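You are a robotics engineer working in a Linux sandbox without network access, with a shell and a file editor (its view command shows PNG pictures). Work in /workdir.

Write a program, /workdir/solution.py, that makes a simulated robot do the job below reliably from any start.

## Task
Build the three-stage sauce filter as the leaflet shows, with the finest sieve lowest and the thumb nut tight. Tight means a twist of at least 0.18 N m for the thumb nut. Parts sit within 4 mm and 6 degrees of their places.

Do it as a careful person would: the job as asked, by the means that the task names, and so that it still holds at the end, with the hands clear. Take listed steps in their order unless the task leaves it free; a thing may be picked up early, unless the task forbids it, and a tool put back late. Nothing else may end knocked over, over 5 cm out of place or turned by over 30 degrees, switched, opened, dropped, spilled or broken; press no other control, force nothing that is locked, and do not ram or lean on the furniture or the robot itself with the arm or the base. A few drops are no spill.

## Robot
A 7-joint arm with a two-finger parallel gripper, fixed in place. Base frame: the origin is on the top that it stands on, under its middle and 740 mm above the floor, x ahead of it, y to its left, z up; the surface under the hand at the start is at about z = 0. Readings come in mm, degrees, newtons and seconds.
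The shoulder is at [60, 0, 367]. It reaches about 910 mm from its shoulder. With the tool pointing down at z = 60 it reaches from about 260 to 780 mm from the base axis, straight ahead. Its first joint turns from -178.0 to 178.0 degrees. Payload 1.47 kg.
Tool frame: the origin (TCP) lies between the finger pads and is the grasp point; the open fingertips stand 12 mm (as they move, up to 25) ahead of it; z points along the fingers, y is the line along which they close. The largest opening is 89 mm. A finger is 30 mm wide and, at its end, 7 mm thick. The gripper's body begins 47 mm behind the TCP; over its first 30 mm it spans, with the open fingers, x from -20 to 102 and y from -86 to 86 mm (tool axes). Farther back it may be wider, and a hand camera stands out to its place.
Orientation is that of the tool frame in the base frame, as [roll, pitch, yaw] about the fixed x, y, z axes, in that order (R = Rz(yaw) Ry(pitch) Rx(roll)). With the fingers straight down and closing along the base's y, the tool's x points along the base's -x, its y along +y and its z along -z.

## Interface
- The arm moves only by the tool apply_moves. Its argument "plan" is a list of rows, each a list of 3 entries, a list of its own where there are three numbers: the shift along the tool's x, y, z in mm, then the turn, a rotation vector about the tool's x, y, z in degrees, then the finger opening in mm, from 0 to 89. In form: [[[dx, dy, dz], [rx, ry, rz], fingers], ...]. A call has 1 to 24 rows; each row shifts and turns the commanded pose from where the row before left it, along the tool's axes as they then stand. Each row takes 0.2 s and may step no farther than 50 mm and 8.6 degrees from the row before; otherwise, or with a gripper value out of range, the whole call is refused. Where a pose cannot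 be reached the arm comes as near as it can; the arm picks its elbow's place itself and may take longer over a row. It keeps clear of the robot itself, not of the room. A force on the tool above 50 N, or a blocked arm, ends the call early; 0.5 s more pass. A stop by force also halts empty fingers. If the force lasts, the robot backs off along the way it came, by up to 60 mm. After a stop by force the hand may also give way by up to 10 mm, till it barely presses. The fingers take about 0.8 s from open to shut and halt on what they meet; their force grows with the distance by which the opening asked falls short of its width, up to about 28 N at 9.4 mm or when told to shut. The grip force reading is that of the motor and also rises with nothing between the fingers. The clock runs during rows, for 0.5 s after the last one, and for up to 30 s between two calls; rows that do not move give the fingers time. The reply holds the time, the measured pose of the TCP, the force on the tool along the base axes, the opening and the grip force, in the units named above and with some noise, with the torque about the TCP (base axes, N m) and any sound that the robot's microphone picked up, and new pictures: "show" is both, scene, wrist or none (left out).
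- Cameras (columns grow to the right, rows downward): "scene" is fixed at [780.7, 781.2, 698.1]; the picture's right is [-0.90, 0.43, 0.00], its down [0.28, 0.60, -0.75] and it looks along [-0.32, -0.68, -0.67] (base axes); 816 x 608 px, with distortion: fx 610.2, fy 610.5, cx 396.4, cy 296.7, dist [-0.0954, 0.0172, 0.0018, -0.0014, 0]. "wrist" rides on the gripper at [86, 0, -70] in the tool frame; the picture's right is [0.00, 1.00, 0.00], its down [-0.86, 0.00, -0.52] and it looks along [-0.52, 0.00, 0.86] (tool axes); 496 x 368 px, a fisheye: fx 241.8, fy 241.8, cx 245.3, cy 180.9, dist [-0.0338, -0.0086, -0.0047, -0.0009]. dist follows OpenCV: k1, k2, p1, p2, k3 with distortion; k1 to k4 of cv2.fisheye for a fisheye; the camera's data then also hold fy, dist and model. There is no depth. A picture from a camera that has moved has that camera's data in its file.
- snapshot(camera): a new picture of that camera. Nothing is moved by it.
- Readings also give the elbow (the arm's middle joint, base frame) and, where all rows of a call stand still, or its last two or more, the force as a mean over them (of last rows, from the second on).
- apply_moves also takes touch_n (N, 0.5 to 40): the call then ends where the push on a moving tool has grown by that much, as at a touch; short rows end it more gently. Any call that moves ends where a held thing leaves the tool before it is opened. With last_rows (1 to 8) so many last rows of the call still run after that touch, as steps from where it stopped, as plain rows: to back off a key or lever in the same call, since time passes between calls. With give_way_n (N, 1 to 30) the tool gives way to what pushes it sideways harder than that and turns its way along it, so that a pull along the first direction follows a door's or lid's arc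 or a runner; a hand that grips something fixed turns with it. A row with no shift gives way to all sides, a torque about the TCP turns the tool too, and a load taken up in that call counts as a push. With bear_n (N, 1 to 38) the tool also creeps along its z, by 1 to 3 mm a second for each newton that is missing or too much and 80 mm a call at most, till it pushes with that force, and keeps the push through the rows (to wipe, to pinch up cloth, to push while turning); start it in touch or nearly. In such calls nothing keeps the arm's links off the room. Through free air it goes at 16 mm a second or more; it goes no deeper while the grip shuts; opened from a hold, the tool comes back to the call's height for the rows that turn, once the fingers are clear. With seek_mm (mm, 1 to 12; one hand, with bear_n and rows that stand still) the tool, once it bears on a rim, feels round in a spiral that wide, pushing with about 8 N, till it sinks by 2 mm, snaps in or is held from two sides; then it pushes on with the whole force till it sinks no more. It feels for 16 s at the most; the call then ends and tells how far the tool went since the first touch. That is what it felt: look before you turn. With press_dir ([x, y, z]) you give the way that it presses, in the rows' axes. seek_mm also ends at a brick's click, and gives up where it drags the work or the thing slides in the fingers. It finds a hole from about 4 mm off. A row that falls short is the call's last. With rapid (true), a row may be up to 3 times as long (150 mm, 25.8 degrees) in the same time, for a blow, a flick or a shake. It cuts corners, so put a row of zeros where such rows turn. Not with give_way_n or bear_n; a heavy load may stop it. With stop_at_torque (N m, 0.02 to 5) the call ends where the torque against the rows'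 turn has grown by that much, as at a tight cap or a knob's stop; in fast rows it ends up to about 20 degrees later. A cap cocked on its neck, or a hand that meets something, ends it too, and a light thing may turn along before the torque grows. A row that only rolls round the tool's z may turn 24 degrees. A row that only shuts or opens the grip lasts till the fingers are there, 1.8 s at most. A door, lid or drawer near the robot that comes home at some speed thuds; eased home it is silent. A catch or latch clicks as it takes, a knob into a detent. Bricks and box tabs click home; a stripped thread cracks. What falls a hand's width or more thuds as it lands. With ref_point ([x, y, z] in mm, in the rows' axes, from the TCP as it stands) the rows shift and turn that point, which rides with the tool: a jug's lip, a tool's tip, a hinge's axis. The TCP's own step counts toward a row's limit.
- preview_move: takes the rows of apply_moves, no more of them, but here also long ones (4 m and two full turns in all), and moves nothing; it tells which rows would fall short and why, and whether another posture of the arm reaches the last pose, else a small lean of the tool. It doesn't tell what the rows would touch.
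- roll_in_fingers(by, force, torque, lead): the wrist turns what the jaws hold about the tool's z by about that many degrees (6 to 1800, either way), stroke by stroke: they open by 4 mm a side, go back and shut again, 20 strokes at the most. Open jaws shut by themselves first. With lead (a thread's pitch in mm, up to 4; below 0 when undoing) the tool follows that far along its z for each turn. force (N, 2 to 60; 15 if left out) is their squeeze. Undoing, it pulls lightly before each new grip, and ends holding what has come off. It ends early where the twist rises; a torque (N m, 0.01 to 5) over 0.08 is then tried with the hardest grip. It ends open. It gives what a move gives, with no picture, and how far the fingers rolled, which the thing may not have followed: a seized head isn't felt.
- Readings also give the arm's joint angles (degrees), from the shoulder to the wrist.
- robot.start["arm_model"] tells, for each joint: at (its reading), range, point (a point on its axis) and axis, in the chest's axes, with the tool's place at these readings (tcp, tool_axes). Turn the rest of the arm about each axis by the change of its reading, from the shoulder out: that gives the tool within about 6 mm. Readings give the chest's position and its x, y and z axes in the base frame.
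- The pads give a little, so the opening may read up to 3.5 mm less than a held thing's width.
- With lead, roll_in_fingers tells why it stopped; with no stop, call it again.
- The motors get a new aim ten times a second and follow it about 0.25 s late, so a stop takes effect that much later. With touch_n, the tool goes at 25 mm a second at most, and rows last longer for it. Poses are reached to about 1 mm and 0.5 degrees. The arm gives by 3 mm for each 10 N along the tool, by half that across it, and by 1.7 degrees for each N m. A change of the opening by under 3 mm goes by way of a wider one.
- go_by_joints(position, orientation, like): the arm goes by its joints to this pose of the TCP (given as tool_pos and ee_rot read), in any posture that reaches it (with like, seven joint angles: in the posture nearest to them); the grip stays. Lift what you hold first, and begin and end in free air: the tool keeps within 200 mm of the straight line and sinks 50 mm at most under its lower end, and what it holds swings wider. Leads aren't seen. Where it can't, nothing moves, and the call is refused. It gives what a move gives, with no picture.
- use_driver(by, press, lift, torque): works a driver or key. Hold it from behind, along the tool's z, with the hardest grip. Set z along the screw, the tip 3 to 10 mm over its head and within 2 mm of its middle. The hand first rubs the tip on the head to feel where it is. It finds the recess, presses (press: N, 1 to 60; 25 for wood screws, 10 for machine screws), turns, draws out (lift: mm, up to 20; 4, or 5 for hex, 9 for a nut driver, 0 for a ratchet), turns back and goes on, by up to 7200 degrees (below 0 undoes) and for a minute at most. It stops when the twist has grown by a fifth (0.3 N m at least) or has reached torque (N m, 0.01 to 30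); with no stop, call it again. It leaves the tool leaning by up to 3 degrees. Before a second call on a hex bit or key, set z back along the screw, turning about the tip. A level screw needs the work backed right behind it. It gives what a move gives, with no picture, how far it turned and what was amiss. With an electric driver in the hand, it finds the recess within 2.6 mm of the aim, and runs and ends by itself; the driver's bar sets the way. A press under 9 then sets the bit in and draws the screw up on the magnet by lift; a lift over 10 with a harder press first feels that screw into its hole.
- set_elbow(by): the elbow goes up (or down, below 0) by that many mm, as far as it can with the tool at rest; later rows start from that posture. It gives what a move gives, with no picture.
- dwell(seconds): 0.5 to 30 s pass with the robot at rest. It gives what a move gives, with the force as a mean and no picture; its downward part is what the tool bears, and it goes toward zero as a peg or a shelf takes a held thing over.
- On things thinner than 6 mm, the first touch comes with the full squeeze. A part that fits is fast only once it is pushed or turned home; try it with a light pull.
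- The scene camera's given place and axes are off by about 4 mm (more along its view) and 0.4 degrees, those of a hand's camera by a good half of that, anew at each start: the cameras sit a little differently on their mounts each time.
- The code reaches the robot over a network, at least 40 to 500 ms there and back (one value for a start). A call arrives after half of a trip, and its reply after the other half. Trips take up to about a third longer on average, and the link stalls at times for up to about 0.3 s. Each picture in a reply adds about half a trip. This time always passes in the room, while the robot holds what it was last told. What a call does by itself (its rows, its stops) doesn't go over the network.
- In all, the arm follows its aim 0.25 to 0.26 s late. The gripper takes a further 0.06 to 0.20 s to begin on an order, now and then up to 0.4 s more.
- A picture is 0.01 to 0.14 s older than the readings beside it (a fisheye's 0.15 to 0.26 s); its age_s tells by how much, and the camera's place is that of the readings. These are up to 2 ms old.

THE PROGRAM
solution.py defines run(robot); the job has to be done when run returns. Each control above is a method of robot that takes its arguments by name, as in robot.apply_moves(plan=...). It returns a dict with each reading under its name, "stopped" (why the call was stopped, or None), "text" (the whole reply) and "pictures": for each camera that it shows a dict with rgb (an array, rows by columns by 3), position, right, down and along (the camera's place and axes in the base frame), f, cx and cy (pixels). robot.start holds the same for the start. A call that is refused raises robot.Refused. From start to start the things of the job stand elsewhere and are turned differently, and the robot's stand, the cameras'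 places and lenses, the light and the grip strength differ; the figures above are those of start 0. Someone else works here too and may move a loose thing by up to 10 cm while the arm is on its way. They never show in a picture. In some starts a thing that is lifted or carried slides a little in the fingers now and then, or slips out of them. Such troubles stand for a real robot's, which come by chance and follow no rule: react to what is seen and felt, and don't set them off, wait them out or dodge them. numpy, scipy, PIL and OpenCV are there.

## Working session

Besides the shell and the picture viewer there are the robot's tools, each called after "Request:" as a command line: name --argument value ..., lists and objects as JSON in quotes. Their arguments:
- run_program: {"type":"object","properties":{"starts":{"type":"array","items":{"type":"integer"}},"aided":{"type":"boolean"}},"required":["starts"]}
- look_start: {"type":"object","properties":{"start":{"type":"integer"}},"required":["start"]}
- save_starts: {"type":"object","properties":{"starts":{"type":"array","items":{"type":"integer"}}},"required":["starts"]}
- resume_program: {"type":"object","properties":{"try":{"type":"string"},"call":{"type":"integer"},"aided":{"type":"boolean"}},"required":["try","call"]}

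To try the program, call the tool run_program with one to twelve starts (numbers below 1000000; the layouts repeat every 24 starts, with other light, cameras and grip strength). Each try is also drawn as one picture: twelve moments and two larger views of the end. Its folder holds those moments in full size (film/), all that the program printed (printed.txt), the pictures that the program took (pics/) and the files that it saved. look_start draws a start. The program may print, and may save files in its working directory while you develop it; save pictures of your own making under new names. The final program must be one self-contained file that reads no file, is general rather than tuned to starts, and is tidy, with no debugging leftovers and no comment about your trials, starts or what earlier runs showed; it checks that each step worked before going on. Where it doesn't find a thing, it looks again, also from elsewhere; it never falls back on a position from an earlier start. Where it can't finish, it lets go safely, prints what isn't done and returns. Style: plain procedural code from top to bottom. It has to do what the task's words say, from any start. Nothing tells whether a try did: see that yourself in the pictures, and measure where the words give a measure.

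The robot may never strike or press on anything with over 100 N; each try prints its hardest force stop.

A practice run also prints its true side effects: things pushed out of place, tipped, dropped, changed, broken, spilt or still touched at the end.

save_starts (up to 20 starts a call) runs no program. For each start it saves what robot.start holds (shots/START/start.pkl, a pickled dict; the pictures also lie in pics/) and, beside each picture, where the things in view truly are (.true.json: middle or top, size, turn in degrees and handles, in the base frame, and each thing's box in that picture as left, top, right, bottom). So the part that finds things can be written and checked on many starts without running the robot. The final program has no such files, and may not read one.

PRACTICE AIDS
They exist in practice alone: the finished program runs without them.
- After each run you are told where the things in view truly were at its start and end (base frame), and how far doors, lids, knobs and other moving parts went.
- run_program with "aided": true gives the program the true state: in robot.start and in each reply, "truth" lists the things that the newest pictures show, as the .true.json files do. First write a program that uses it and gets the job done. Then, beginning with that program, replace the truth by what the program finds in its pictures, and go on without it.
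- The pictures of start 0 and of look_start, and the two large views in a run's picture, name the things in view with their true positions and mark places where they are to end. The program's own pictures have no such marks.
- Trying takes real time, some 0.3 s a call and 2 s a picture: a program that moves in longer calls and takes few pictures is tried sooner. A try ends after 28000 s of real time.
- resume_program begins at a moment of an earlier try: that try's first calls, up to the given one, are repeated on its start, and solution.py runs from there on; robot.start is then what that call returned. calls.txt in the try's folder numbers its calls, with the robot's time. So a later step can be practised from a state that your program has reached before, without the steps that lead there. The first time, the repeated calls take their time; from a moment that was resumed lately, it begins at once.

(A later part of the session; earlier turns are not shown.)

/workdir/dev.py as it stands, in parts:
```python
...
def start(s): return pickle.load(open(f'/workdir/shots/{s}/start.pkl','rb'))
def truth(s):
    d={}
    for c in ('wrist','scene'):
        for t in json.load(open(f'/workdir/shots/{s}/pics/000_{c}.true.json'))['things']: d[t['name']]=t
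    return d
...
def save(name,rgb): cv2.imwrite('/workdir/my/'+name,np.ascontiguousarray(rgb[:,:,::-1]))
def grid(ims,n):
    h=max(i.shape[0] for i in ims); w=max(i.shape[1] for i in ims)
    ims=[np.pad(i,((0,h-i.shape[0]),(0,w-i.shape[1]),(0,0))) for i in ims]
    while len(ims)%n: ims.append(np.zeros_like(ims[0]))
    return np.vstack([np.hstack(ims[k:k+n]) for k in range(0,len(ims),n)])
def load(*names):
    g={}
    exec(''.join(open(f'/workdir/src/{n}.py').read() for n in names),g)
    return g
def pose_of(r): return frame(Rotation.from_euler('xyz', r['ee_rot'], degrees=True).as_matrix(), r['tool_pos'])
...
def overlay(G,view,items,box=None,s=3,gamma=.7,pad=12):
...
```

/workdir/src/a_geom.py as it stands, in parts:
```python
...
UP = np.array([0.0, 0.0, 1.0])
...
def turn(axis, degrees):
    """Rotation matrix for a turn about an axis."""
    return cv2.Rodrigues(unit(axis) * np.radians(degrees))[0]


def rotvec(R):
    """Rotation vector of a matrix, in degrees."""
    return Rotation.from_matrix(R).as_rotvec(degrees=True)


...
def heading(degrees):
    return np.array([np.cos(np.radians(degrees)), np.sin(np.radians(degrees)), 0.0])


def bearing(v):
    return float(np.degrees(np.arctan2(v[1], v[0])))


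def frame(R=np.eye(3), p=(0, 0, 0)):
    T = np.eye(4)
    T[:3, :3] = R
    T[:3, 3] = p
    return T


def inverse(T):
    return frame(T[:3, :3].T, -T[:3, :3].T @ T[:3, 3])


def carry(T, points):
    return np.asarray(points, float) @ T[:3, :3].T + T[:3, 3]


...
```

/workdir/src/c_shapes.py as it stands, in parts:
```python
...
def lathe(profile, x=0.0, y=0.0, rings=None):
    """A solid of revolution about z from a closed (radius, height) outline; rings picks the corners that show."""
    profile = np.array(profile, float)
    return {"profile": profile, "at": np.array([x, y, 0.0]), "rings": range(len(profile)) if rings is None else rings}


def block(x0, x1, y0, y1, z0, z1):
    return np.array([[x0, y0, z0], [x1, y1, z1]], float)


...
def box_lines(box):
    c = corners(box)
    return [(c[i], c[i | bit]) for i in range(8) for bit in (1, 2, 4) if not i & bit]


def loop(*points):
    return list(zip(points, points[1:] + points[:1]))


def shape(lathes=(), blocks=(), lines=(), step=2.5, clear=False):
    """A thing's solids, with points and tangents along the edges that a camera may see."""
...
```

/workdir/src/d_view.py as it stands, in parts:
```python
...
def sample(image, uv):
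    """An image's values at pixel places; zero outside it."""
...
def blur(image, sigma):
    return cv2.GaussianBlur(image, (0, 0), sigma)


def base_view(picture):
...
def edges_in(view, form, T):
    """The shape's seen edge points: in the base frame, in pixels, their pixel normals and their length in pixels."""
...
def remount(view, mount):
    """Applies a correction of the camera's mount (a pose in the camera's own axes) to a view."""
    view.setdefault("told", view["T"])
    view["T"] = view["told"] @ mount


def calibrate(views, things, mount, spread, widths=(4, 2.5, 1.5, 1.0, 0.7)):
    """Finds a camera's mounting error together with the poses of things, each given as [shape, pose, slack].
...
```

View /workdir/start0/pics/000_scene.png

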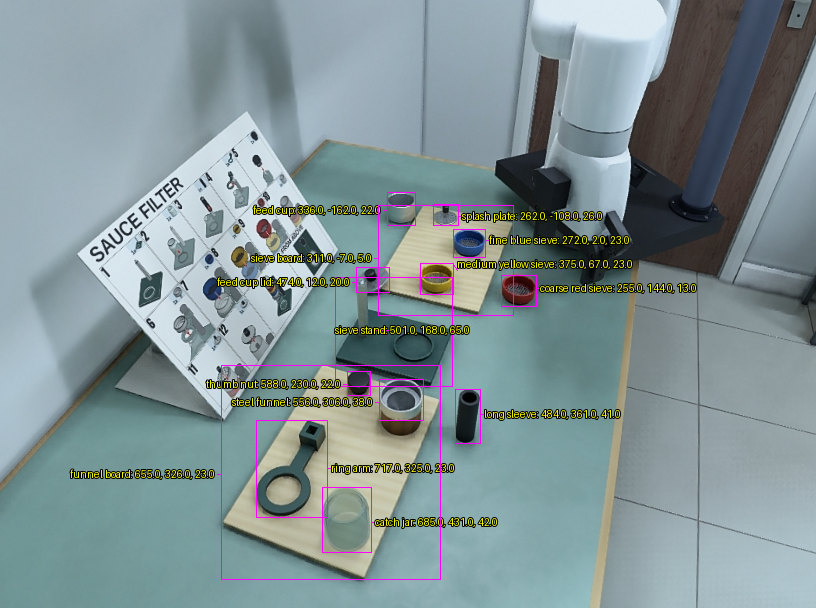

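```bash
cd /workdir; cat geo3.py | head -60; cat > t1.py <<'E'
from dev import *
G=load('a_geom','b_kin','c_shapes','d_view')
ims=[]
for s in range(24):
    st=start(s); p=st['pictures']['wrist']; v=G['base_view'](p)
    M=inverse(pose_of(st))@v['T']
    print(s,st['opening'],M[:3,3],M[:3,2].round(3),M[:3,0].round(3),round(p['f'],1),round(p['cx'],1),round(p['cy'],1),p['rgb'].shape,st['pictures']['scene']['rgb'].shape)
    if s in (0,3,5,9): ims.append(cv2.resize((255*(p['rgb'][190:368,60:430]/255.)**.5).astype(np.uint8),None,fx=2.4,fy=2.4,interpolation=cv2.INTER_CUBIC))
save('a.png',grid(ims,2))
E
python3 t1.py
```

```text
from dev import *
G=load('a_geom','b_kin','c_shapes','d_view'); globals().update(G)
P=pickle.load(open('runs/009_start21/pics.pkl','rb'))
def wv(i):
    v=base_view(P[i][1]); v['free'][205:]=0; Y,X=np.mgrid[:368,:496]; v['free'][np.hypot(X-245,Y-181)>240]=0; return v
def rect(x0,x1,y0,y1,z): return loop((x0,y0,z),(x1,y0,z),(x1,y1,z),(x0,y1,z))
def group_offsets(views,form,T,groups):
    # groups: name -> (selector(points), [direction fields])
    for name,(sel,dirs) in groups.items():
        A=[];O=[];C=[]
        for v,T_ in zip(views,T if isinstance(T,list) else [T]*len(views)):
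            pts,uv,n,l=edges_in(v,form,T_); loc=carry(inverse(T_),pts); m=sel(loc)
            if m.sum()==0: continue
            sl=pixel_slopes(v,pts[m],n[m],np.zeros(3))[:,:3]@T_[:3,:3]
            A.append(np.stack([(sl*d(loc[m])).sum(1) for d in dirs],1)); o,c=edge_peaks(v,uv[m],n[m],5); O.append(o);C.append(c)
        if not A: continue
        A,O,C=map(np.concatenate,(A,O,C)); d=np.zeros(A.shape[1])
        for w in (1.5,1,1,.7,.7,.7,.5,.5):
            t,b=matches(O,C,A@d,w); d=np.linalg.solve((A.T*b)@A+.3*np.eye(len(d)),(A.T*b)@t)
        print('  ',name,d,'n',len(A),'belief %.2f'%b.mean())
Z=lambda p:np.tile(UP,(len(p),1)); X=lambda p:np.tile([1.,0,0],(len(p),1)); Y=lambda p:np.tile([0,1.,0],(len(p),1))
SY=lambda p:Y(p)*np.sign(p[:,1:2]); SX=lambda p:X(p)*np.sign(p[:,:1])
def RAD(x=0): return lambda p:unit((p-[x,0,0])*[1,1,0])
def SQ(p): return np.where(abs(p[:,:1])>abs(p[:,1:2]),SX(p),SY(p))
def ring(r,z,x=0): return (lambda p:(abs(np.hypot(p[:,0]-x,p[:,1])-r)<.05)&(abs(p[:,2]-z)<.05),[RAD(x),Z])
def rings(f,k=0): 
    s=f['lathes'][k]; return {f'ring {r},{z}':ring(r,z,s['at'][0]) for r,z in s['profile'][list(s['rings'])] if r>0}
if __name__=='__main__':
  L=83;H=12;PT=118;PW=6
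  stand=shape([lathe([(28,H),(31,H),(31,H+4),(28,H+4)],L,rings=[0,1,2,3]),lathe([(0,PT),(4,PT),(4,129),(0,129)],rings=[2])],[block(-27.5,127.5,-60,60,0,H),block(-PW,PW,-PW,PW,H,PT)],rect(-27.5,127.5,-60,60,H)+rect(-27.5,127.5,-60,60,0)+box_lines(block(-PW,PW,-PW,PW,H,PT)))
  U=heading(-137-90); T=frame(turn(UP,-227),np.array([424,65,0])-U*50)
  views=[wv(i) for i in (0,1,2,3,21,33,34,35)]
  things=[[stand,T,[5,5,.01,.01,.01,2]]]
  m=calibrate(views,things,np.eye(4),[2.5,2.5,4,.25,.25,.25],widths=(6,4,4,2.5,2.5,1.5,1,.7,.7)); T=things[0][1]
  print(m[:3,3],rotvec(m[:3,:3]),carry(T,[50,0,0]),bearing(T[:3,0]))
  e=lambda a,b:abs(a-b)<.02
  g={'top sides':(lambda p:e(p[:,2],H)&e(abs(p[:,1]),60),[SY,Z]),'top back':(lambda p:e(p[:,2],H)&e(p[:,0],-27.5),[X,Z]),'top front':(lambda p:e(p[:,2],H)&e(p[:,0],127.5),[X,Z]),
   'bot sides':(lambda p:e(p[:,2],0)&e(abs(p[:,1]),60),[SY,Z]),
   'post top':(lambda p:e(p[:,2],PT),[SQ,Z,X,Y]),'post sides':(lambda p:(p[:,2]>H+1)&(p[:,2]<PT-1)&(p[:,0]<10),[lambda p:SX(p)+SY(p),X,Y]),
   'seat':(lambda p:(p[:,0]>40)&(p[:,0]<120)&(abs(p[:,1])<40),[X,Y,Z]),**rings(stand),**rings(stand,1)}
  group_offsets(views,stand,T,g)
  pickle.dump(m,open('my/m21.pkl','wb'))
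  save('a.png',grid([overlay(G,v,[(stand,T)],s=560) for v in views[:6]],3))
0 88.7 [ 85.2   1.4 -68.7] [-0.52 -0.    0.86] [-0.  1.  0.] 241.8 245.3 180.9 (368, 496, 3) (608, 816, 3)
1 88.9 [ 86.3   0.8 -69.4] [-0.52  0.    0.85] [ 0.  1. -0.] 241.8 245.3 180.9 (368, 496, 3) (608, 816, 3)
2 88.9 [ 85.8   1.3 -69.4] [-0.52  0.    0.86] [0. 1. 0.] 241.8 245.3 180.9 (368, 496, 3) (608, 816, 3)
3 88.9 [ 85.8    1.35 -69.3 ] [-0.52 -0.    0.86] [0. 1. 0.] 241.8 245.3 180.9 (368, 496, 3) (608, 816, 3)
4 88.9 [ 85.1   1.6 -69.1] [-0.52 -0.    0.85] [0. 1. 0.] 241.8 245.3 180.9 (368, 496, 3) (608, 816, 3)
5 89.0 [ 84.8   0.8 -69. ] [-0.52 -0.    0.85] [-0.  1.  0.] 241.8 245.3 180.9 (368, 496, 3) (608, 816, 3)
6 88.9 [ 84.8   1.1 -69.1] [-0.52  0.    0.86] [ 0.  1. -0.] 241.8 245.3 180.9 (368, 496, 3) (608, 816, 3)
7 88.8 [ 84.1    0.05 -69.1 ] [-0.52  0.    0.86] [-0.  1. -0.] 241.8 245.3 180.9 (368, 496, 3) (608, 816, 3)
8 88.8 [ 86.78  -0.85 -69.15] [-0.52  0.    0.86] [ 0.  1. -0.] 241.8 245.3 180.9 (368, 496, 3) (608, 816, 3)
9 88.9 [ 87.5   0.  -68.9] [-0.52  0.    0.86] [ 0.  1. -0.] 241.8 245.3 180.9 (368, 496, 3) (608, 816, 3)
10 88.9 [ 84.3  -1.2 -69. ] [-0.52  0.    0.86] [-0.  1. -0.] 241.8 245.3 180.9 (368, 496, 3) (608, 816, 3)
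11 88.7 [ 85.4  -1.4 -69.1] [-0.52  0.    0.85] [ 0.  1. -0.] 241.8 245.3 180.9 (368, 496, 3) (608, 816, 3)
12 88.6 [ 84.4  -1.  -69.2] [-0.52 -0.    0.86] [0. 1. 0.] 241.8 245.3 180.9 (368, 496, 3) (608, 816, 3)
13 89.0 [ 86.3   1.6 -68.7] [-0.52 -0.    0.85] [-0.  1. -0.] 241.8 245.3 180.9 (368, 496, 3) (608, 816, 3)
14 88.7 [ 85.2  -1.2 -69.2] [-0.52  0.    0.86] [ 0.  1. -0.] 241.8 245.3 180.9 (368, 496, 3) (608, 816, 3)
15 89.0 [ 86.8    0.15 -69.5 ] [-0.52 -0.    0.86] [-0.  1.  0.] 241.8 245.3 180.9 (368, 496, 3) (608, 816, 3)
16 88.8 [ 84.9   1.6 -68.9] [-0.52  0.    0.85] [ 0.  1. -0.] 241.8 245.3 180.9 (368, 496, 3) (608, 816, 3)
17 88.8 [ 87.2  -0.6 -69.3] [-0.52  0.    0.85] [ 0.  1. -0.] 241.8 245.3 180.9 (368, 496, 3) (608, 816, 3)
18 89.2 [ 87.    0.6 -69. ] [-0.52  0.    0.86] [ 0.  1. -0.] 241.8 245.3 180.9 (368, 496, 3) (608, 816, 3)
19 88.8 [ 84.7  -0.6 -69.5] [-0.52  0.    0.85] [ 0.  1. -0.] 241.8 245.3 180.9 (368, 496, 3) (608, 816, 3)
20 88.8 [ 86.9   0.2 -69.1] [-0.52  0.    0.86] [0. 1. 0.] 241.8 245.3 180.9 (368, 496, 3) (608, 816, 3)
21 88.8 [ 85.9   0.9 -69.3] [-0.52 -0.    0.86] [0. 1. 0.] 241.8 245.3 180.9 (368, 496, 3) (608, 816, 3)
22 88.9 [ 84.    0.1 -69. ] [-0.52  0.    0.86] [ 0.  1. -0.] 241.8 245.3 180.9 (368, 496, 3) (608, 816, 3)
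23 88.7 [ 87.4  -0.2 -69. ] [-0.52 -0.    0.85] [-0.  1.  0.] 241.8 245.3 180.9 (368, 496, 3) (608, 816, 3)
```

View /workdir/my/a.png

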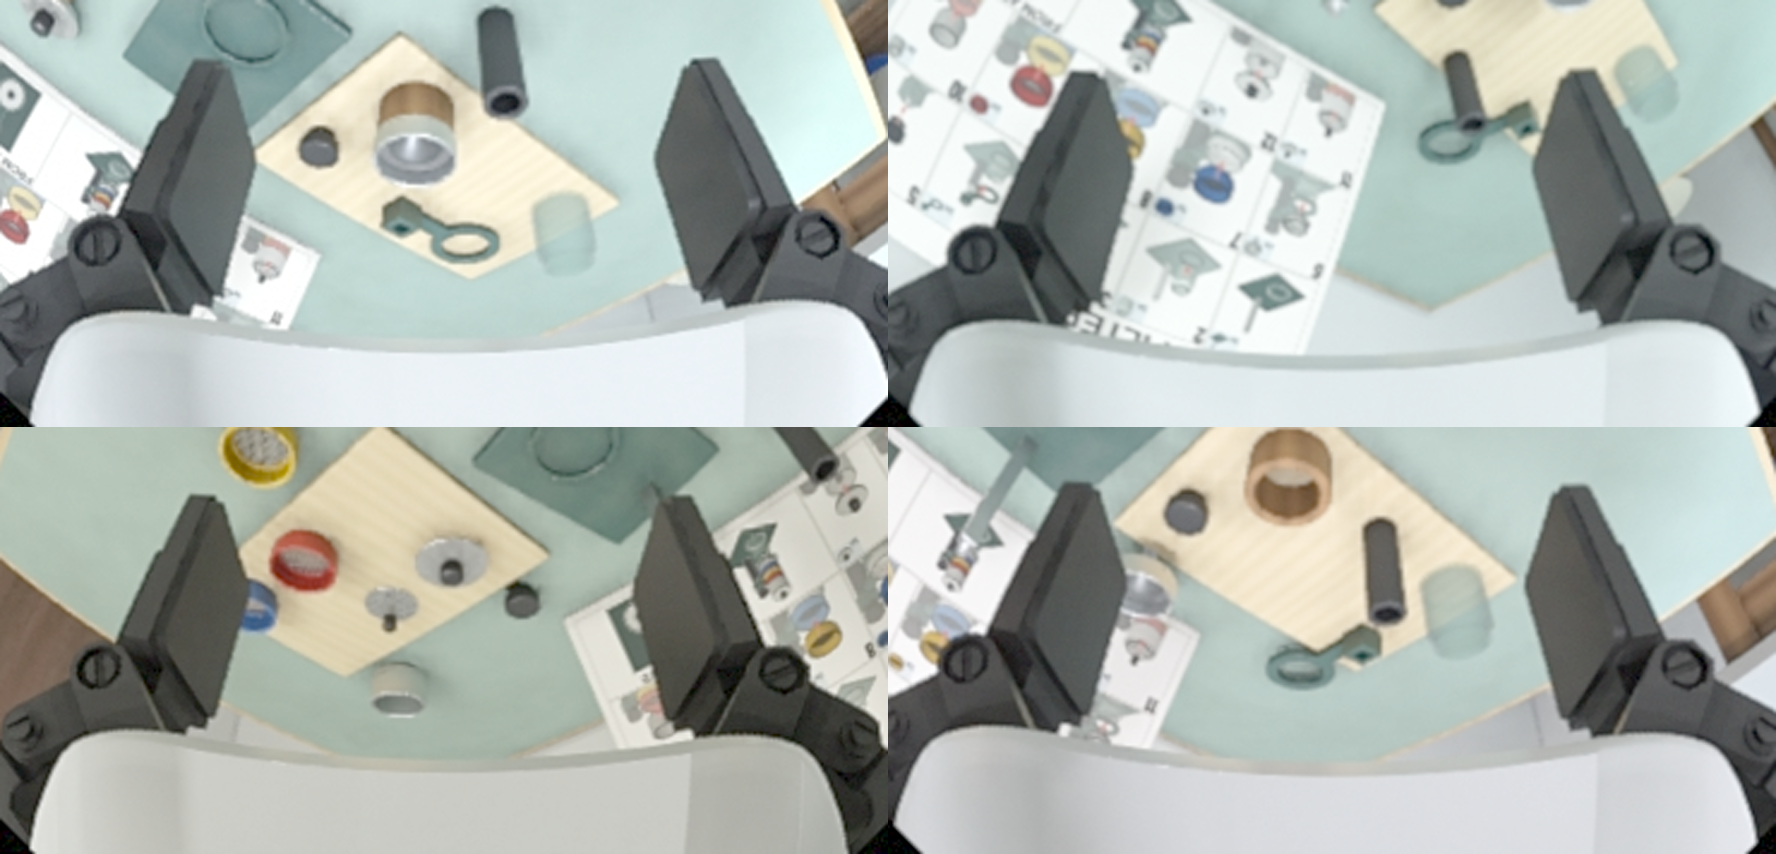

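```bash
cd /workdir; cat > t1.py <<'E'
from dev import *
G=load('a_geom','b_kin','c_shapes','d_view')
P=pickle.load(open('runs/009_start21/pics.pkl','rb'))
for tag,p,st in P:
    if p['model']!='fisheye': continue
    T=pose_of(st); v=G['base_view'](p); M=inverse(T)@v['T']
    print(tag.ljust(12),T[:3,3],round(bearing(T[:3,0])),'base off',v['T'][:3,3]-carry(T,[86,0,-70]),'tool off',M[:3,3]-[86,0,-70],rotvec(M[:3,:3]))
for s in (0,4,13):
  for c,k,r in pickle.load(open(f'runs/009_start{s}/log.pkl','rb')):
    if 'pictures' in r and 'wrist' in r['pictures']:
        T=pose_of(r); v=G['base_view'](r['pictures']['wrist']); M=inverse(T)@v['T']
        print(s,T[:3,3],round(bearing(T[:3,0])),'base off',v['T'][:3,3]-carry(T,[86,0,-70]),'tool off',M[:3,3]-[86,0,-70],rotvec(M[:3,:3]))
print(P[0][1].keys(), P[0][1]['position'],P[0][1]['along'])
E
python3 t1.py
```

```text
stand        [413.2  27.5 160. ] 0 base off [-0.8   1.47 -0.7 ] tool off [-0.8  -1.46  0.71] [-24.54 -24.46  87.58]
stand        [450.7 -16.5 160.3] 80 base off [-0.9   1.08 -1.3 ] tool off [ 0.9  -1.08  1.3 ] [-24.38 -24.58  87.56]
stand        [450.   72.7 160.2] -80 base off [-0.87  1.44 -0.7 ] tool off [-1.57  0.61  0.7 ] [-24.45 -24.35  87.62]
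lid top      [260.2  10.7 102. ] 0 base off [-0.94  0.87 -0.9 ] tool off [-0.94 -0.87  0.9 ] [-24.46 -24.49  87.6 ]
lid pre      [306.2  13.5 102.1] 0 base off [-0.98  1.25 -0.55] tool off [-0.98 -1.25  0.55] [-24.46 -24.4   87.55]
lid held     [304.6   8.7 230.5] 0 base off [-0.86  1.57 -0.85] tool off [-0.86 -1.57  0.86] [-24.55 -24.48  87.57]
plate top    [220.3 -77.5 125.6] -25 base off [-1.2   1.39 -0.85] tool off [-1.68 -0.75  0.85] [-24.46 -24.39  87.64]
plate pre    [255.  -98.7 104.6] -25 base off [-1.06  1.47 -0.7 ] tool off [-1.58 -0.88  0.71] [-24.51 -24.41  87.57]
plate held   [257.9 -95.2 225.6] -25 base off [-0.83  1.37 -0.7 ] tool off [-1.33 -0.89  0.7 ] [-24.44 -24.43  87.58]
yellow top   [ 220.2 -209.7   84.9] -50 base off [-0.68  1.25 -0.7 ] tool off [-1.39 -0.28  0.7 ] [-24.47 -24.34  87.58]
yellow pre   [ 249.3 -239.9   83.8] -50 base off [-0.78  1.61 -0.6 ] tool off [-1.74 -0.43  0.6 ] [-24.46 -24.34  87.59]
yellow held  [ 248.3 -243.6  229.4] -50 base off [-0.64  1.37 -0.95] tool off [-1.46 -0.39  0.95] [-24.6  -24.37  87.59]
cup top      [ 174.3 -137.6  108.8] -50 base off [-1.03  1.59 -0.7 ] tool off [-1.88 -0.23  0.71] [-24.42 -24.34  87.61]
cup pre      [ 201.7 -172.2  110.4] -50 base off [-0.79  1.57 -0.9 ] tool off [-1.71 -0.4   0.89] [-24.51 -24.37  87.65]
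cup held     [ 202.9 -175.6  228.4] -50 base off [-0.62  1.62 -0.55] tool off [-1.64 -0.56  0.55] [-24.47 -24.32  87.55]
funnel top   [453.6 266.9 123.4] -30 base off [-0.69  1.68 -0.9 ] tool off [-1.44 -1.11  0.9 ] [-24.52 -24.33  87.56]
funnel pre   [486.7 242.8 123.4] -30 base off [-1.    1.46 -0.75] tool off [-1.59 -0.75  0.75] [-24.53 -24.36  87.59]
funnel held  [488.  241.2 230.6] -30 base off [-0.41  1.22 -0.65] tool off [-0.97 -0.85  0.65] [-24.56 -24.44  87.56]
sleeve top   [482.2 186.  146.3] -20 base off [-1.06  1.3  -0.75] tool off [-1.44 -0.87  0.75] [-24.55 -24.43  87.56]
sleeve pre   [521.8 170.5 146.7] -20 base off [-0.98  1.35 -0.55] tool off [-1.39 -0.93  0.55] [-24.49 -24.41  87.62]
sleeve held  [521.7 170.2 229.5] -20 base off [-0.81  1.31 -0.6 ] tool off [-1.21 -0.96  0.6 ] [-24.51 -24.48  87.52]
jar top      [680.6 208.8 115.4] 20 base off [-1.11  1.35 -0.95] tool off [-0.58 -1.65  0.95] [-24.48 -24.46  87.62]
jar pre      [722.6 224.  111.1] 20 base off [-1.02  0.97 -1.2 ] tool off [-0.61 -1.26  1.21] [-24.5  -24.49  87.62]
jar held     [721.5 225.3 228. ] 20 base off [-1.07  1.04 -1.05] tool off [-0.65 -1.34  1.04] [-24.42 -24.51  87.61]
arm top      [577.8 193.7  94.3] 45 base off [-0.96  1.15 -0.4 ] tool off [ 0.13 -1.49  0.4 ] [-24.42 -24.53  87.55]
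arm pre      [612.5 228.4  94.1] 45 base off [-0.87  0.92 -0.55] tool off [ 0.03 -1.26  0.54] [-24.39 -24.5   87.59]
arm held     [613.3 228.3 232. ] 45 base off [-0.84  1.19 -0.85] tool off [ 0.24 -1.43  0.85] [-24.47 -24.52  87.58]
nut          [532.3  91.5  58.1] 0 base off [-1.12  1.13 -0.25] tool off [-1.12 -1.13  0.25] [-24.44 -24.45  87.64]
nut          [580.1  46.8  82. ] 90 base off [-0.68  0.8  -0.8 ] tool off [ 0.8  -0.68  0.8 ] [-24.36 -24.46  87.58]
nut          [563.  133.4  78.1] -70 base off [-0.95  1.46 -0.4 ] tool off [-1.7   0.39  0.4 ] [-24.49 -24.33  87.63]
0 [338.3 327.7 250.2] 180 base off [ 0.8  1.4 -1.3] tool off [-0.8  1.4  1.3] [-24.34 -24.44  87.56]
0 [580.4 337.1 289.7] -38 base off [ 0.75  1.22 -1.25] tool off [-0.15 -1.43  1.25] [-24.41 -24.4   87.63]
0 [500.9 168.  289.9] -38 base off [ 0.82  1.25 -1.1 ] tool off [-0.11 -1.49  1.1 ] [-24.39 -24.34  87.61]
0 [359.8  -8.9 290. ] -38 base off [ 0.94  1.47 -1.4 ] tool off [-0.15 -1.73  1.4 ] [-24.43 -24.4   87.68]
4 [ 168.  -356.   282.2] 180 base off [ 0.9  1.6 -0.9] tool off [-0.9  1.6  0.9] [-24.44 -24.47  87.55]
4 [ 296.5 -184.1  290.2] 2 base off [ 0.27  1.44 -0.95] tool off [ 0.32 -1.43  0.95] [-24.37 -24.29  87.61]
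4 [ 265.6 -349.   289.9] 2 base off [ 0.39  1.31 -1.2 ] tool off [ 0.44 -1.3   1.2 ] [-24.4  -24.37  87.63]
4 [ 241.7 -592.5  289.8] 2 base off [ 0.15  1.43 -0.9 ] tool off [ 0.2  -1.42  0.9 ] [-24.42 -24.34  87.59]
13 [ 392.7 -284.5  319.4] -180 base off [-0.3  1.6 -1.3] tool off [0.3 1.6 1.3] [-24.46 -24.46  87.61]
13 [ 614.1 -278.6  290.5] 48 base off [-0.86  1.45 -1.  ] tool off [ 0.5  -1.61  1.  ] [-24.41 -24.29  87.62]
13 [ 498.7 -132.1  289.5] 48 base off [-0.65  1.53 -0.9 ] tool off [ 0.7  -1.51  0.89] [-24.44 -24.4   87.6 ]
13 [359.6  16.2 289.8] 48 base off [-0.79  1.29 -1.1 ] tool off [ 0.43 -1.45  1.1 ] [-24.44 -24.34  87.61]
dict_keys(['position', 'right', 'down', 'along', 'f', 'cx', 'cy', 'fy', 'dist', 'model', 'age_s', 'rgb']) [498.4  28.6 229.3] [-0.52  0.   -0.85]
```

```bash
cd /workdir
cat geo4.py | head -50; python3 - <<'E'
from dev import *
for s in (0,4,21):
    for n,t in truth(s).items(): print(s,n,{k:v for k,v in t.items() if k not in('name','box')})
E
```

```text
from geo3 import *
from geo1 import S
m=pickle.load(open('my/m21.pkl','rb'))
def cv(i):
    v=wv(i); remount(v,m); return v
S['arm']=shape([lathe([(22,0),(34,0),(34,8),(22,8)],83)],[block(-13,13,-13,13,0,26),block(13,52,-8,8,0,8)],box_lines(block(-13,13,-13,13,0,26))+rect(-6.7,6.7,-6.7,6.7,26)+[((13,y,z),(50,y,z)) for y in (-8,8) for z in (0,8)])
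S['nut']=shape([lathe([(0,0),(11,0),(11,9),(15.5,9),(16.5,10),(16.5,22),(15.5,23),(0,23)],rings=[1,4,5])])
S['holder']=shape([lathe([(21,0),(27,0),(27,36),(21,36)])])
ims=[]
for n,idx,p,R in (('lid',(3,4),(306,11,10),None),('plate',(7,8),(256,-96,10),None),('yellow',(7,3),(202,-39,10),None),('cup',(13,14),(203,-172,10),None),('funnel',(17,18),(488,243,12),None),('sleeve',(21,22),(522,170,10),None),('jar',(25,26),(722,223,0),None),('arm',(25,29,30),(612,228,10),turn(UP,45)),('nut',(33,34,35),(572,99,10),turn(heading(18+20),63))):
    vs=[cv(i) for i in idx]
    if n=='nut':
        best=None
        for b in range(0,360,20):
            R=turn(heading(b),63); T=frame(R,np.array([578,92,15])-R@[0,0,11.5]); T=fit(S[n],T,vs,[5,5,5,8,8,8],widths=(4,2.5,1.5,1))
            sc=0
            for v in vs:
                _,uv,nn,l=edges_in(v,S[n],T); o,c=edge_peaks(v,uv,nn,2); sc+=(c*np.exp(-o*o)).max(1).sum()
            if best is None or sc>best[0]: best=(sc,T)
        T=best[1]
    else: T=fit(S[n],frame(np.eye(3) if R is None else R,p),vs,[5,5,5,3,3,3],widths=(4,2.5,1.5,1,.7,.7))
    print(n,T[:3,3]-p,angle(T[:3,2],UP))
    g=rings(S[n])
    if n=='arm':
        e=lambda a,b:abs(a-b)<.02
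        g.update({'top':(lambda p:e(p[:,2],26)&(abs(p[:,:2]).max(1)>12),[SQ,Z]),'hole':(lambda p:e(p[:,2],26)&(abs(p[:,:2]).max(1)<12),[SQ,X,Y]),'bar':(lambda p:e(p[:,2],8)&(p[:,0]>14)&(p[:,0]<48),[SY,Z])})
    group_offsets(vs,S[n],T,g)
    ims.append(overlay(G,vs[-1 if n not in('arm','yellow') else 0],[(S[n],T)],s=400))
ims.append(overlay(G,vs[1],[(S[n],T)],s=400))
ims.append(overlay(G,vs[0],[(S[n],T)],s=400))
save('a.png',grid(ims,4))
0 sieve stand {'centre': [501.0, 168.0, 65.0], 'size': [120.0, 155.0, 129.0], 'yaw': -134.0, 'tilt': 0, 'foot_top_z': [0.0, 129.0]}
0 catch jar {'centre': [685.0, 431.0, 42.0], 'size': [54.0, 54.0, 64.0], 'yaw': -136.0, 'tilt': 0, 'foot_top_z': [10.0, 74.0]}
0 long sleeve {'centre': [484.0, 361.0, 41.0], 'size': [27.0, 26.0, 82.0], 'yaw': -40.0, 'tilt': 0, 'foot_top_z': [0.0, 82.0]}
0 ring arm {'centre': [717.0, 325.0, 23.0], 'size': [68.0, 130.0, 26.0], 'yaw': 134.0, 'tilt': 0, 'foot_top_z': [10.0, 36.0]}
0 steel funnel {'centre': [556.0, 306.0, 38.0], 'size': [58.0, 58.0, 52.0], 'yaw': -136.0, 'tilt': 0, 'foot_top_z': [12.0, 64.0]}
0 fine blue sieve {'centre': [272.0, 2.0, 23.0], 'size': [58.0, 58.0, 25.0], 'yaw': -44.0, 'tilt': 0, 'foot_top_z': [10.0, 35.0]}
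0 medium yellow sieve {'centre': [375.0, 67.0, 23.0], 'size': [58.0, 58.0, 25.0], 'yaw': 87.0, 'tilt': 0, 'foot_top_z': [10.0, 35.0]}
0 coarse red sieve {'centre': [255.0, 144.0, 13.0], 'size': [58.0, 58.0, 25.0], 'yaw': -54.0, 'tilt': 0, 'foot_top_z': [0.0, 25.0]}
0 feed cup {'centre': [336.0, -162.0, 22.0], 'size': [58.0, 58.0, 43.0], 'yaw': -62.0, 'tilt': 0, 'foot_top_z': [0.0, 43.0]}
0 splash plate {'centre': [262.0, -108.0, 26.0], 'size': [50.0, 50.0, 31.0], 'yaw': -107.0, 'tilt': 0, 'foot_top_z': [10.0, 41.0]}
0 feed cup lid {'centre': [474.0, 12.0, 20.0], 'size': [60.0, 60.0, 27.0], 'yaw': 65.0, 'tilt': 16, 'foot_top_z': [-2.0, 41.0]}
0 thumb nut {'centre': [588.0, 230.0, 22.0], 'size': [34.0, 34.0, 23.0], 'yaw': -20.0, 'tilt': 0, 'foot_top_z': [10.0, 33.0]}
0 funnel board {'centre': [655.0, 326.0, 23.0], 'size': [280.0, 190.0, 46.0], 'yaw': -136.0, 'tilt': 0, 'foot_top_z': [0.0, 46.0]}
0 sieve board {'centre': [311.0, -7.0, 5.0], 'size': [280.0, 190.0, 10.0], 'yaw': -135.0, 'tilt': 0, 'foot_top_z': [0.0, 10.0]}
4 sieve stand {'centre': [266.0, -349.0, 65.0], 'size': [120.0, 155.0, 129.0], 'yaw': -90.0, 'tilt': 0, 'foot_top_z': [0.0, 129.0]}
4 catch jar {'centre': [187.0, -2.0, 42.0], 'size': [54.0, 54.0, 64.0], 'yaw': -88.0, 'tilt': 0, 'foot_top_z': [10.0, 74.0]}
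4 long sleeve {'centre': [158.0, -293.0, 13.0], 'size': [27.0, 26.0, 82.0], 'yaw': 178.0, 'tilt': 90, 'foot_top_z': [-4.0, 30.0]}
4 ring arm {'centre': [375.0, -48.0, 19.0], 'size': [68.0, 130.0, 26.0], 'yaw': 117.0, 'tilt': 6, 'foot_top_z': [-1.0, 40.0]}
4 steel funnel {'centre': [194.0, -182.0, 38.0], 'size': [58.0, 58.0, 52.0], 'yaw': -88.0, 'tilt': 0, 'foot_top_z': [12.0, 64.0]}
4 fine blue sieve {'centre': [170.0, -678.0, 23.0], 'size': [58.0, 58.0, 25.0], 'yaw': -90.0, 'tilt': 0, 'foot_top_z': [10.0, 35.0]}
4 medium yellow sieve {'centre': [170.0, -492.0, 23.0], 'size': [58.0, 58.0, 25.0], 'yaw': -90.0, 'tilt': 0, 'foot_top_z': [10.0, 35.0]}
4 coarse red sieve {'centre': [148.0, -581.0, 23.0], 'size': [58.0, 58.0, 25.0], 'yaw': -70.0, 'tilt': 0, 'foot_top_z': [10.0, 35.0]}
4 feed cup {'centre': [303.0, -614.0, 32.0], 'size': [58.0, 58.0, 43.0], 'yaw': 150.0, 'tilt': 0, 'foot_top_z': [10.0, 53.0]}
4 splash plate {'centre': [360.0, -707.0, 16.0], 'size': [50.0, 50.0, 31.0], 'yaw': -42.0, 'tilt': 0, 'foot_top_z': [0.0, 31.0]}
4 feed cup lid {'centre': [300.0, -487.0, 24.0], 'size': [60.0, 60.0, 27.0], 'yaw': 52.0, 'tilt': 0, 'foot_top_z': [10.0, 37.0]}
4 thumb nut {'centre': [324.0, -183.0, 22.0], 'size': [34.0, 34.0, 23.0], 'yaw': 41.0, 'tilt': 0, 'foot_top_z': [10.0, 33.0]}
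4 sieve board {'centre': [225.0, -585.0, 5.0], 'size': [280.0, 190.0, 10.0], 'yaw': -90.0, 'tilt': 0, 'foot_top_z': [0.0, 10.0]}
4 filter leaflet {'centre': [501.0, -352.0, 133.0], 'size': [420.0, 193.0, 265.0], 'yaw': -87.0, 'tilt': 0, 'foot_top_z': [0.0, 265.0]}
4 funnel board {'centre': [246.0, -94.0, 23.0], 'size': [280.0, 190.0, 46.0], 'yaw': -88.0, 'tilt': 0, 'foot_top_z': [0.0, 46.0]}
21 sieve stand {'centre': [424.0, 65.0, 65.0], 'size': [120.0, 155.0, 129.0], 'yaw': -137.0, 'tilt': 0, 'foot_top_z': [0.0, 129.0]}
21 catch jar {'centre': [722.0, 223.0, 32.0], 'size': [54.0, 54.0, 64.0], 'yaw': -143.0, 'tilt': 0, 'foot_top_z': [0.0, 64.0]}
21 long sleeve {'centre': [522.0, 170.0, 51.0], 'size': [27.0, 26.0, 82.0], 'yaw': 57.0, 'tilt': 0, 'foot_top_z': [10.0, 92.0]}
21 ring arm {'centre': [649.0, 265.0, 23.0], 'size': [68.0, 130.0, 26.0], 'yaw': 135.0, 'tilt': 0, 'foot_top_z': [10.0, 36.0]}
21 steel funnel {'centre': [488.0, 243.0, 38.0], 'size': [58.0, 58.0, 52.0], 'yaw': -135.0, 'tilt': 0, 'foot_top_z': [12.0, 64.0]}
21 fine blue sieve {'centre': [200.0, 81.0, 13.0], 'size': [58.0, 58.0, 25.0], 'yaw': 60.0, 'tilt': 0, 'foot_top_z': [0.0, 25.0]}
21 medium yellow sieve {'centre': [249.0, -242.0, 14.0], 'size': [58.0, 58.0, 25.0], 'yaw': 179.0, 'tilt': 3, 'foot_top_z': [-1.0, 29.0]}
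21 coarse red sieve {'centre': [202.0, -39.0, 23.0], 'size': [58.0, 58.0, 25.0], 'yaw': -135.0, 'tilt': 0, 'foot_top_z': [10.0, 35.0]}
21 feed cup {'centre': [203.0, -172.0, 32.0], 'size': [58.0, 58.0, 43.0], 'yaw': -135.0, 'tilt': 0, 'foot_top_z': [10.0, 53.0]}
21 splash plate {'centre': [256.0, -96.0, 26.0], 'size': [50.0, 50.0, 31.0], 'yaw': -65.0, 'tilt': 0, 'foot_top_z': [10.0, 41.0]}
21 feed cup lid {'centre': [306.0, 11.0, 24.0], 'size': [60.0, 60.0, 27.0], 'yaw': -90.0, 'tilt': 0, 'foot_top_z': [10.0, 37.0]}
21 thumb nut {'centre': [578.0, 92.0, 15.0], 'size': [34.0, 34.0, 23.0], 'yaw': 108.0, 'tilt': 63, 'foot_top_z': [-9.0, 40.0]}
21 funnel board {'centre': [587.0, 264.0, 23.0], 'size': [280.0, 190.0, 46.0], 'yaw': -135.0, 'tilt': 0, 'foot_top_z': [0.0, 46.0]}
```

```bash
cd /workdir; cat > src/e_parts.py <<'E'


# ---------------------------------------------------------------- the things of the job (origin: bottom middle)

def rectangle(x0, x1, y0, y1, z):
    return loop((x0, y0, z), (x1, y0, z), (x1, y1, z), (x0, y1, z))


def hoop(r, z, x=0.0, n=24):
    return np.array([r * heading(a) + [x, 0, z] for a in np.arange(n) * 360 / n])


SEAT = 83.0
POST = block(-6, 6, -6, 6, 12, 118)
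BASE = block(-27.5, 127.5, -60, 60, 0, 12)
HUB = block(-13, 13, -13, 13, 0, 26)
SIEVE = shape([lathe([(22, 0), (25.3, 0), (25.3, 7), (29, 7), (29, 25), (26, 25), (26, 8.5), (0, 8.5), (0, 7), (22, 7)],
                     rings=[1, 3, 4, 5])])
FORM = {
    "stand": shape([lathe([(28.3, 12), (31, 12), (31, 16), (28.7, 16)], SEAT),
                    lathe([(0, 118), (3.5, 118), (3.5, 128), (0, 128)], rings=[2])], [BASE, POST],
                   rectangle(-27, 127, -59.5, 59.5, 11.6) + rectangle(-27.5, 127.5, -60, 60, 0) + box_lines(POST)),
    "jar": shape([lathe([(0, 0), (26, 0), (27, 2), (27, 50), (23, 57), (23, 64), (0, 64)], rings=[2, 5])], clear=True),
    "sleeve": shape([lathe([(9.3, 0), (13.2, 0), (13.2, 82), (9.3, 82)])]),
    "arm": shape([lathe([(22.5, 0), (34, 0), (34, 8), (22.5, 8)], SEAT)], [HUB, block(13, 52, -9, 9, 0, 8)],
                 box_lines(HUB) + rectangle(-6.75, 6.75, -6.75, 6.75, 26)
                 + [((13, y, z), (50, y, z)) for y in (-9, 9) for z in (0, 8)]),
    "nut": shape([lathe([(0, 0), (11, 0), (11, 9), (15.5, 9), (16.5, 10), (16.5, 22), (15.5, 23), (0, 23)],
                        rings=[1, 4, 5])], step=1.5),
    "funnel": shape([lathe([(4, 0), (6, 0), (6, 15), (20.5, 31.5), (20.5, 34), (29, 34), (29, 52), (26, 52), (26, 37.5),
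                            (19, 37), (4, 15)], rings=[1, 5, 6, 7, 8, 9])]),
    "blue": SIEVE,
    "yellow": SIEVE,
    "red": SIEVE,
    "cup": shape([lathe([(22, 0), (25.3, 0), (25.3, 7), (29, 7), (29, 43), (26, 43), (26, 8), (22.5, 8)],
                        rings=[1, 3, 4, 5, 7])]),
    "plate": shape([lathe([(0, 0), (25, 0), (25, 2), (3, 2), (3, 17), (6.5, 17), (6.5, 31), (0, 31)],
                          rings=[1, 2, 5, 6])], step=2),
    "lid": shape([lathe([(0, 0), (25.3, 0), (25.3, 7), (30, 7), (30, 10), (8, 10), (10, 12.5), (10, 25), (8, 27),
                         (0, 27)], rings=[1, 3, 4, 6, 7])], step=2),
    "holder": shape([lathe([(21, 0), (27.5, 0), (27.5, 36), (21, 36)], rings=[1, 2, 3])]),
}


def fingertip(opening):
    """How far the fingertips stand ahead of the TCP."""
    return np.sqrt(55 ** 2 - (opening / 2 - 9) ** 2) - 30.04


def pads(opening):
    h, t = opening / 2, fingertip(opening)
    return [block(-15, 15, h, h + 7, t - 39, t), block(-15, 15, -h - 7, -h, t - 39, t)]


def fingers(opening):
    h, t = opening / 2, fingertip(opening)
    boxes = [block(-9, 9, h + 7, h + 13, t - 39, t - 11), block(-14, 14, h, h + 17, t - 55, t - 38),
             block(-8, 8, h + 10, h + 30, t - 75, t - 46), block(-8, 8, h + 10, h + 52 - h / 4.5, t - 100, t - 60)]
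    return pads(opening) + boxes + [np.sort(box * [1, -1, 1], 0) for box in boxes]


PALM = [block(-20, 20, -52, 52, -77, -47), block(-38, 38, -52, 52, -152, -77), block(-38, 38, -38, 38, -250, -152),
        block(-57, -33, -17, 17, -119, -82), block(70, 109, -19, 19, -102, -64), block(30, 85, -15, 15, -135, -85)]
E
cat > t2.py <<'E'
from dev import *
G=load('a_geom','b_kin','c_shapes','d_view','e_parts'); globals().update(G)
NM={'stand':'sieve stand','jar':'catch jar','sleeve':'long sleeve','arm':'ring arm','nut':'thumb nut','funnel':'steel funnel','blue':'fine blue sieve','yellow':'medium yellow sieve','red':'coarse red sieve','cup':'feed cup','plate':'splash plate','lid':'feed cup lid'}
def true_pose(n,t):
    c=np.array(t['centre']); R=turn(UP,t['yaw'])
    if n=='stand': R=turn(UP,t['yaw']-90); c=c-R@[50,0,0]
    if n=='arm': R=turn(UP,t['yaw']-90); c=c-R@[52,0,0]
    c[2]=t['foot_top_z'][0]
    return frame(R,c)
def logviews(s,run='009'):
    W=[];Sc=[]
    L=pickle.load(open(f'runs/{run}_start{s}/log.pkl','rb'))
    for c,k,r in L:
        if 'pictures' in r and 'wrist' in r['pictures']:
            v=base_view(r['pictures']['wrist']); v['tool']=pose_of(r); v['opening']=r['opening']
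            M0=frame(turn([0,1,0],-31.2)@np.array([[0,-1,0],[1,0,0],[0,0,1.]]),[86,0,-70])
            v['T']=v['tool']@M0
            Y,X=np.mgrid[:368,:496]; v['free'][np.hypot(X-245,Y-181)>238]=0; v['lens']=v['free'].copy(); v['free'][205:]=0
            W.append(v); Sc.append(base_view(r['pictures']['scene']))
    return W,Sc
if __name__=='__main__':
  out={}
  for s in (0,1,4,6,8,10,11,13,14,16,19):
    W,Sc=logviews(s); tr=truth(s)
    th=[[FORM[n],true_pose(n,tr[NM[n]]),[.4,.4,.1,.05,.05,1]] for n in NM if NM[n] in tr and tr[NM[n]]['tilt']==0 and n not in('jar',)]
    m=calibrate(W,th,np.eye(4),[3,3,3,.5,.5,.5],widths=(3,2,1.5,1,.7,.7))
    print(s,len(th),m[:3,3],rotvec(m[:3,:3]),'tool',W[0]['tool'][:3,:3].T@(W[0]['T'][:3,3]-W[0]['told'][:3,3]))
    out[s]=m
    m=calibrate(Sc[:1],th,np.eye(4),[4,4,6,.5,.5,.5],widths=(4,3,2,1.5,1,.7,.7))
    print('     scene',m[:3,3],rotvec(m[:3,:3]))
    out[s,'scene']=m
  pickle.dump(out,open('my/mounts.pkl','wb'))
E
python3 -c "
from dev import *
G=load('a_geom','b_kin','c_shapes','d_view')
Ms=[inverse(pose_of(start(s)))@G['base_view'](start(s)['pictures']['wrist'])['T'] for s in range(24)]
np.set_printoptions(precision=4)
print(np.mean(Ms,0),np.std(Ms,0)); print(turn([0,1,0],-31.2)@np.array([[0,-1,0],[1,0,0],[0,0,1.]]))"
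time python3 t2.py
```

```text
[[  0.0003  -0.8559  -0.5172  85.6908]
 [  1.       0.0002   0.0003   0.2708]
 [ -0.0001  -0.5172   0.8559 -69.123 ]
 [  0.       0.       0.       1.    ]] [[0.0008 0.0005 0.0009 1.0797]
 [0.     0.0008 0.001  0.9671]
 [0.001  0.0009 0.0005 0.2121]
 [0.     0.     0.     0.    ]]
[[ 0.     -0.8554 -0.518 ]
 [ 1.      0.      0.    ]
 [ 0.     -0.518   0.8554]]
0 10 [-2.65  5.26 -0.21] [0.28 0.25 0.05] tool [-4.39 -2.65 -2.9 ]
     scene [-1.41 -1.96 -2.88] [ 0.35 -0.32 -0.18]
1 11 [ 2.43  3.54 -5.02] [ 0.25  0.2  -0.16] tool [-0.43  2.43 -6.12]
     scene [-1.39 -1.78 -4.25] [ 0.1  -0.22 -0.2 ]
4 9 [-2.34  3.11 -0.47] [-0.02  0.07  0.22] tool [-2.41 -2.34 -2.01]
     scene [1.37 0.18 1.54] [-0.37 -0.56  0.1 ]
6 10 [ 0.71 -1.96 -0.06] [-0.41  0.29 -0.13] tool [1.71 0.71 0.97]
     scene [ 1.86 -1.25 -2.17] [ 0.38  0.33 -0.36]
8 9 [ 1.55 -0.73 -2.65] [-0.31  0.15 -0.04] tool [ 2.    1.55 -1.89]
     scene [ 3.11 -2.25  2.3 ] [ 0.2   0.02 -0.39]
10 7 [-0.61  0.89 -2.33] [ 0.22 -0.07  0.05] tool [ 0.45 -0.61 -2.45]
     scene [ 0.04 -2.17 -2.77] [ 0.09  0.13 -0.08]
11 9 [-0.52  1.4   0.31] [-0.31  0.02 -0.23] tool [-1.36 -0.52 -0.46]
     scene [ 3.39 -3.73 -4.81] [-0.33  0.38 -0.4 ]
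13 10 [-0.59 -3.25  0.01] [-0.13 -0.07 -0.01] tool [ 2.77 -0.59  1.69]
     scene [-1.27 -5.76 -7.3 ] [ 0.1   0.14 -0.24]
14 9 [ 1.26  0.16 -2.5 ] [0.25 0.19 0.25] tool [ 1.16  1.26 -2.22]
     scene [1.87 0.23 1.54] [-0.4   0.25 -0.41]
16 9 [-1.17  2.74 -3.38] [ 0.07 -0.26  0.15] tool [-0.6  -1.17 -4.31]
     scene [-0.53  1.55 -4.81] [ 0.03  0.24 -0.31]
19 10 [-0.4   0.12  3.42] [ 0.14 -0.13 -0.07] tool [-1.87 -0.4   2.86]
     scene [-0.55 -1.23  1.85] [0.55 0.17 0.1 ]
real	0m22.069s
user	0m32.653s
sys	0m2.365s
```

```bash
cd /workdir; cat > t3.py <<'E'
from t2 import *
M=pickle.load(open('my/mounts.pkl','rb'))
def lines(g):
    h,t=g/2,fingertip(g); L={}
    for s in (-1,1):
        L['end',s]=((15,s*(h+2),t),(15,s*(h+6),t))
        L['tip',s]=((12,s*h,t),(-12,s*h,t))
        L['far',s]=((-15,s*h,t-4),(-15,s*h,t-34))
        L['out',s]=((15,s*(h+7),t-1),(15,s*(h+7),t-10))
        L['back',s]=((9,s*(h+13),t-14),(9,s*(h+13),t-30))
    return L
ims=[];A=[]
for s in (0,1,4,6,8,10,11,13,14,16,19):
    W,_=logviews(s); row=[]
    for k,l in lines(88.85).items():
        f=shape(lines=[l],step=1); o=[]
        for v in W:
            remount(v,M[s]); v['free']=v['lens']
            _,uv,n,_=edges_in(v,f,v['tool']); n=n*np.sign(n[:,:1]*k[1] if k[0]!='end' else -n[:,1:])
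            st=np.arange(-5,5.1,.25); g=sample(blur(v['rgb'].astype(np.float32).mean(2),.6),uv[:,None]+st[:,None]*n[:,None]).mean(0)
            d=np.gradient(g)*(1 if k[0] in('end','out','back') else -1); d=np.maximum(d-d.max()*.5,0); o.append((d*st).sum()/d.sum())
        row.append(np.median(o))
    print(s,np.array(row)); A.append(row)
    if s in(0,1,13,19): ims.append(overlay(G,W[1],[(shape(lines=list(lines(88.85).values()),step=1),W[1]['tool'])],box=(80,200,410,330),s=2.7,gamma=.5))
print(list(lines(88))); print(np.mean(A,0)); print(np.std(A,0))
save('a.png',grid(ims,2))
E
python3 t3.py
```

```text
0 [-4.47  1.81 -0.59 -0.77 -1.72 -4.66  2.68 -0.01 -0.18 -1.17]
1 [-4.18  1.14 -1.02 -1.16 -2.15 -4.19  2.55  0.78  0.37 -0.42]
4 [-2.92  1.52  0.1   0.48 -0.32 -3.16  2.49  1.03  1.35  0.36]
6 [-1.44  1.8   1.42  2.1   1.48 -1.43  2.2   1.48  2.22  1.57]
8 [-1.47  1.74  1.2   1.46  0.81 -2.02  2.48  1.94  2.33  1.45]
10 [-4.62  2.7   0.02  0.11 -0.73 -4.64  3.27  0.61  0.55 -0.41]
11 [-1.13  1.59  0.63  2.03  1.33 -1.08  2.06  1.74  2.57  1.71]
13 [-1.53  1.89  1.34  2.18  1.59 -1.71  2.87  2.04  2.9   2.16]
14 [-4.9   1.29 -1.55 -1.82 -2.84 -2.25  2.74 -0.06 -0.43 -1.35]
16 [-4.65  2.99  0.3  -0.04 -0.93 -4.86  1.81 -1.29 -1.36 -2.54]
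19 [-3.58  1.68 -0.26  0.14 -0.78 -4.26  2.44  0.34  0.82 -0.26]
[('end', -1), ('tip', -1), ('far', -1), ('out', -1), ('back', -1), ('end', 1), ('tip', 1), ('far', 1), ('out', 1), ('back', 1)]
[-3.17  1.83  0.14  0.43 -0.39 -3.11  2.51  0.78  1.01  0.1 ]
[1.44 0.53 0.92 1.31 1.45 1.39 0.38 0.96 1.32 1.42]
```

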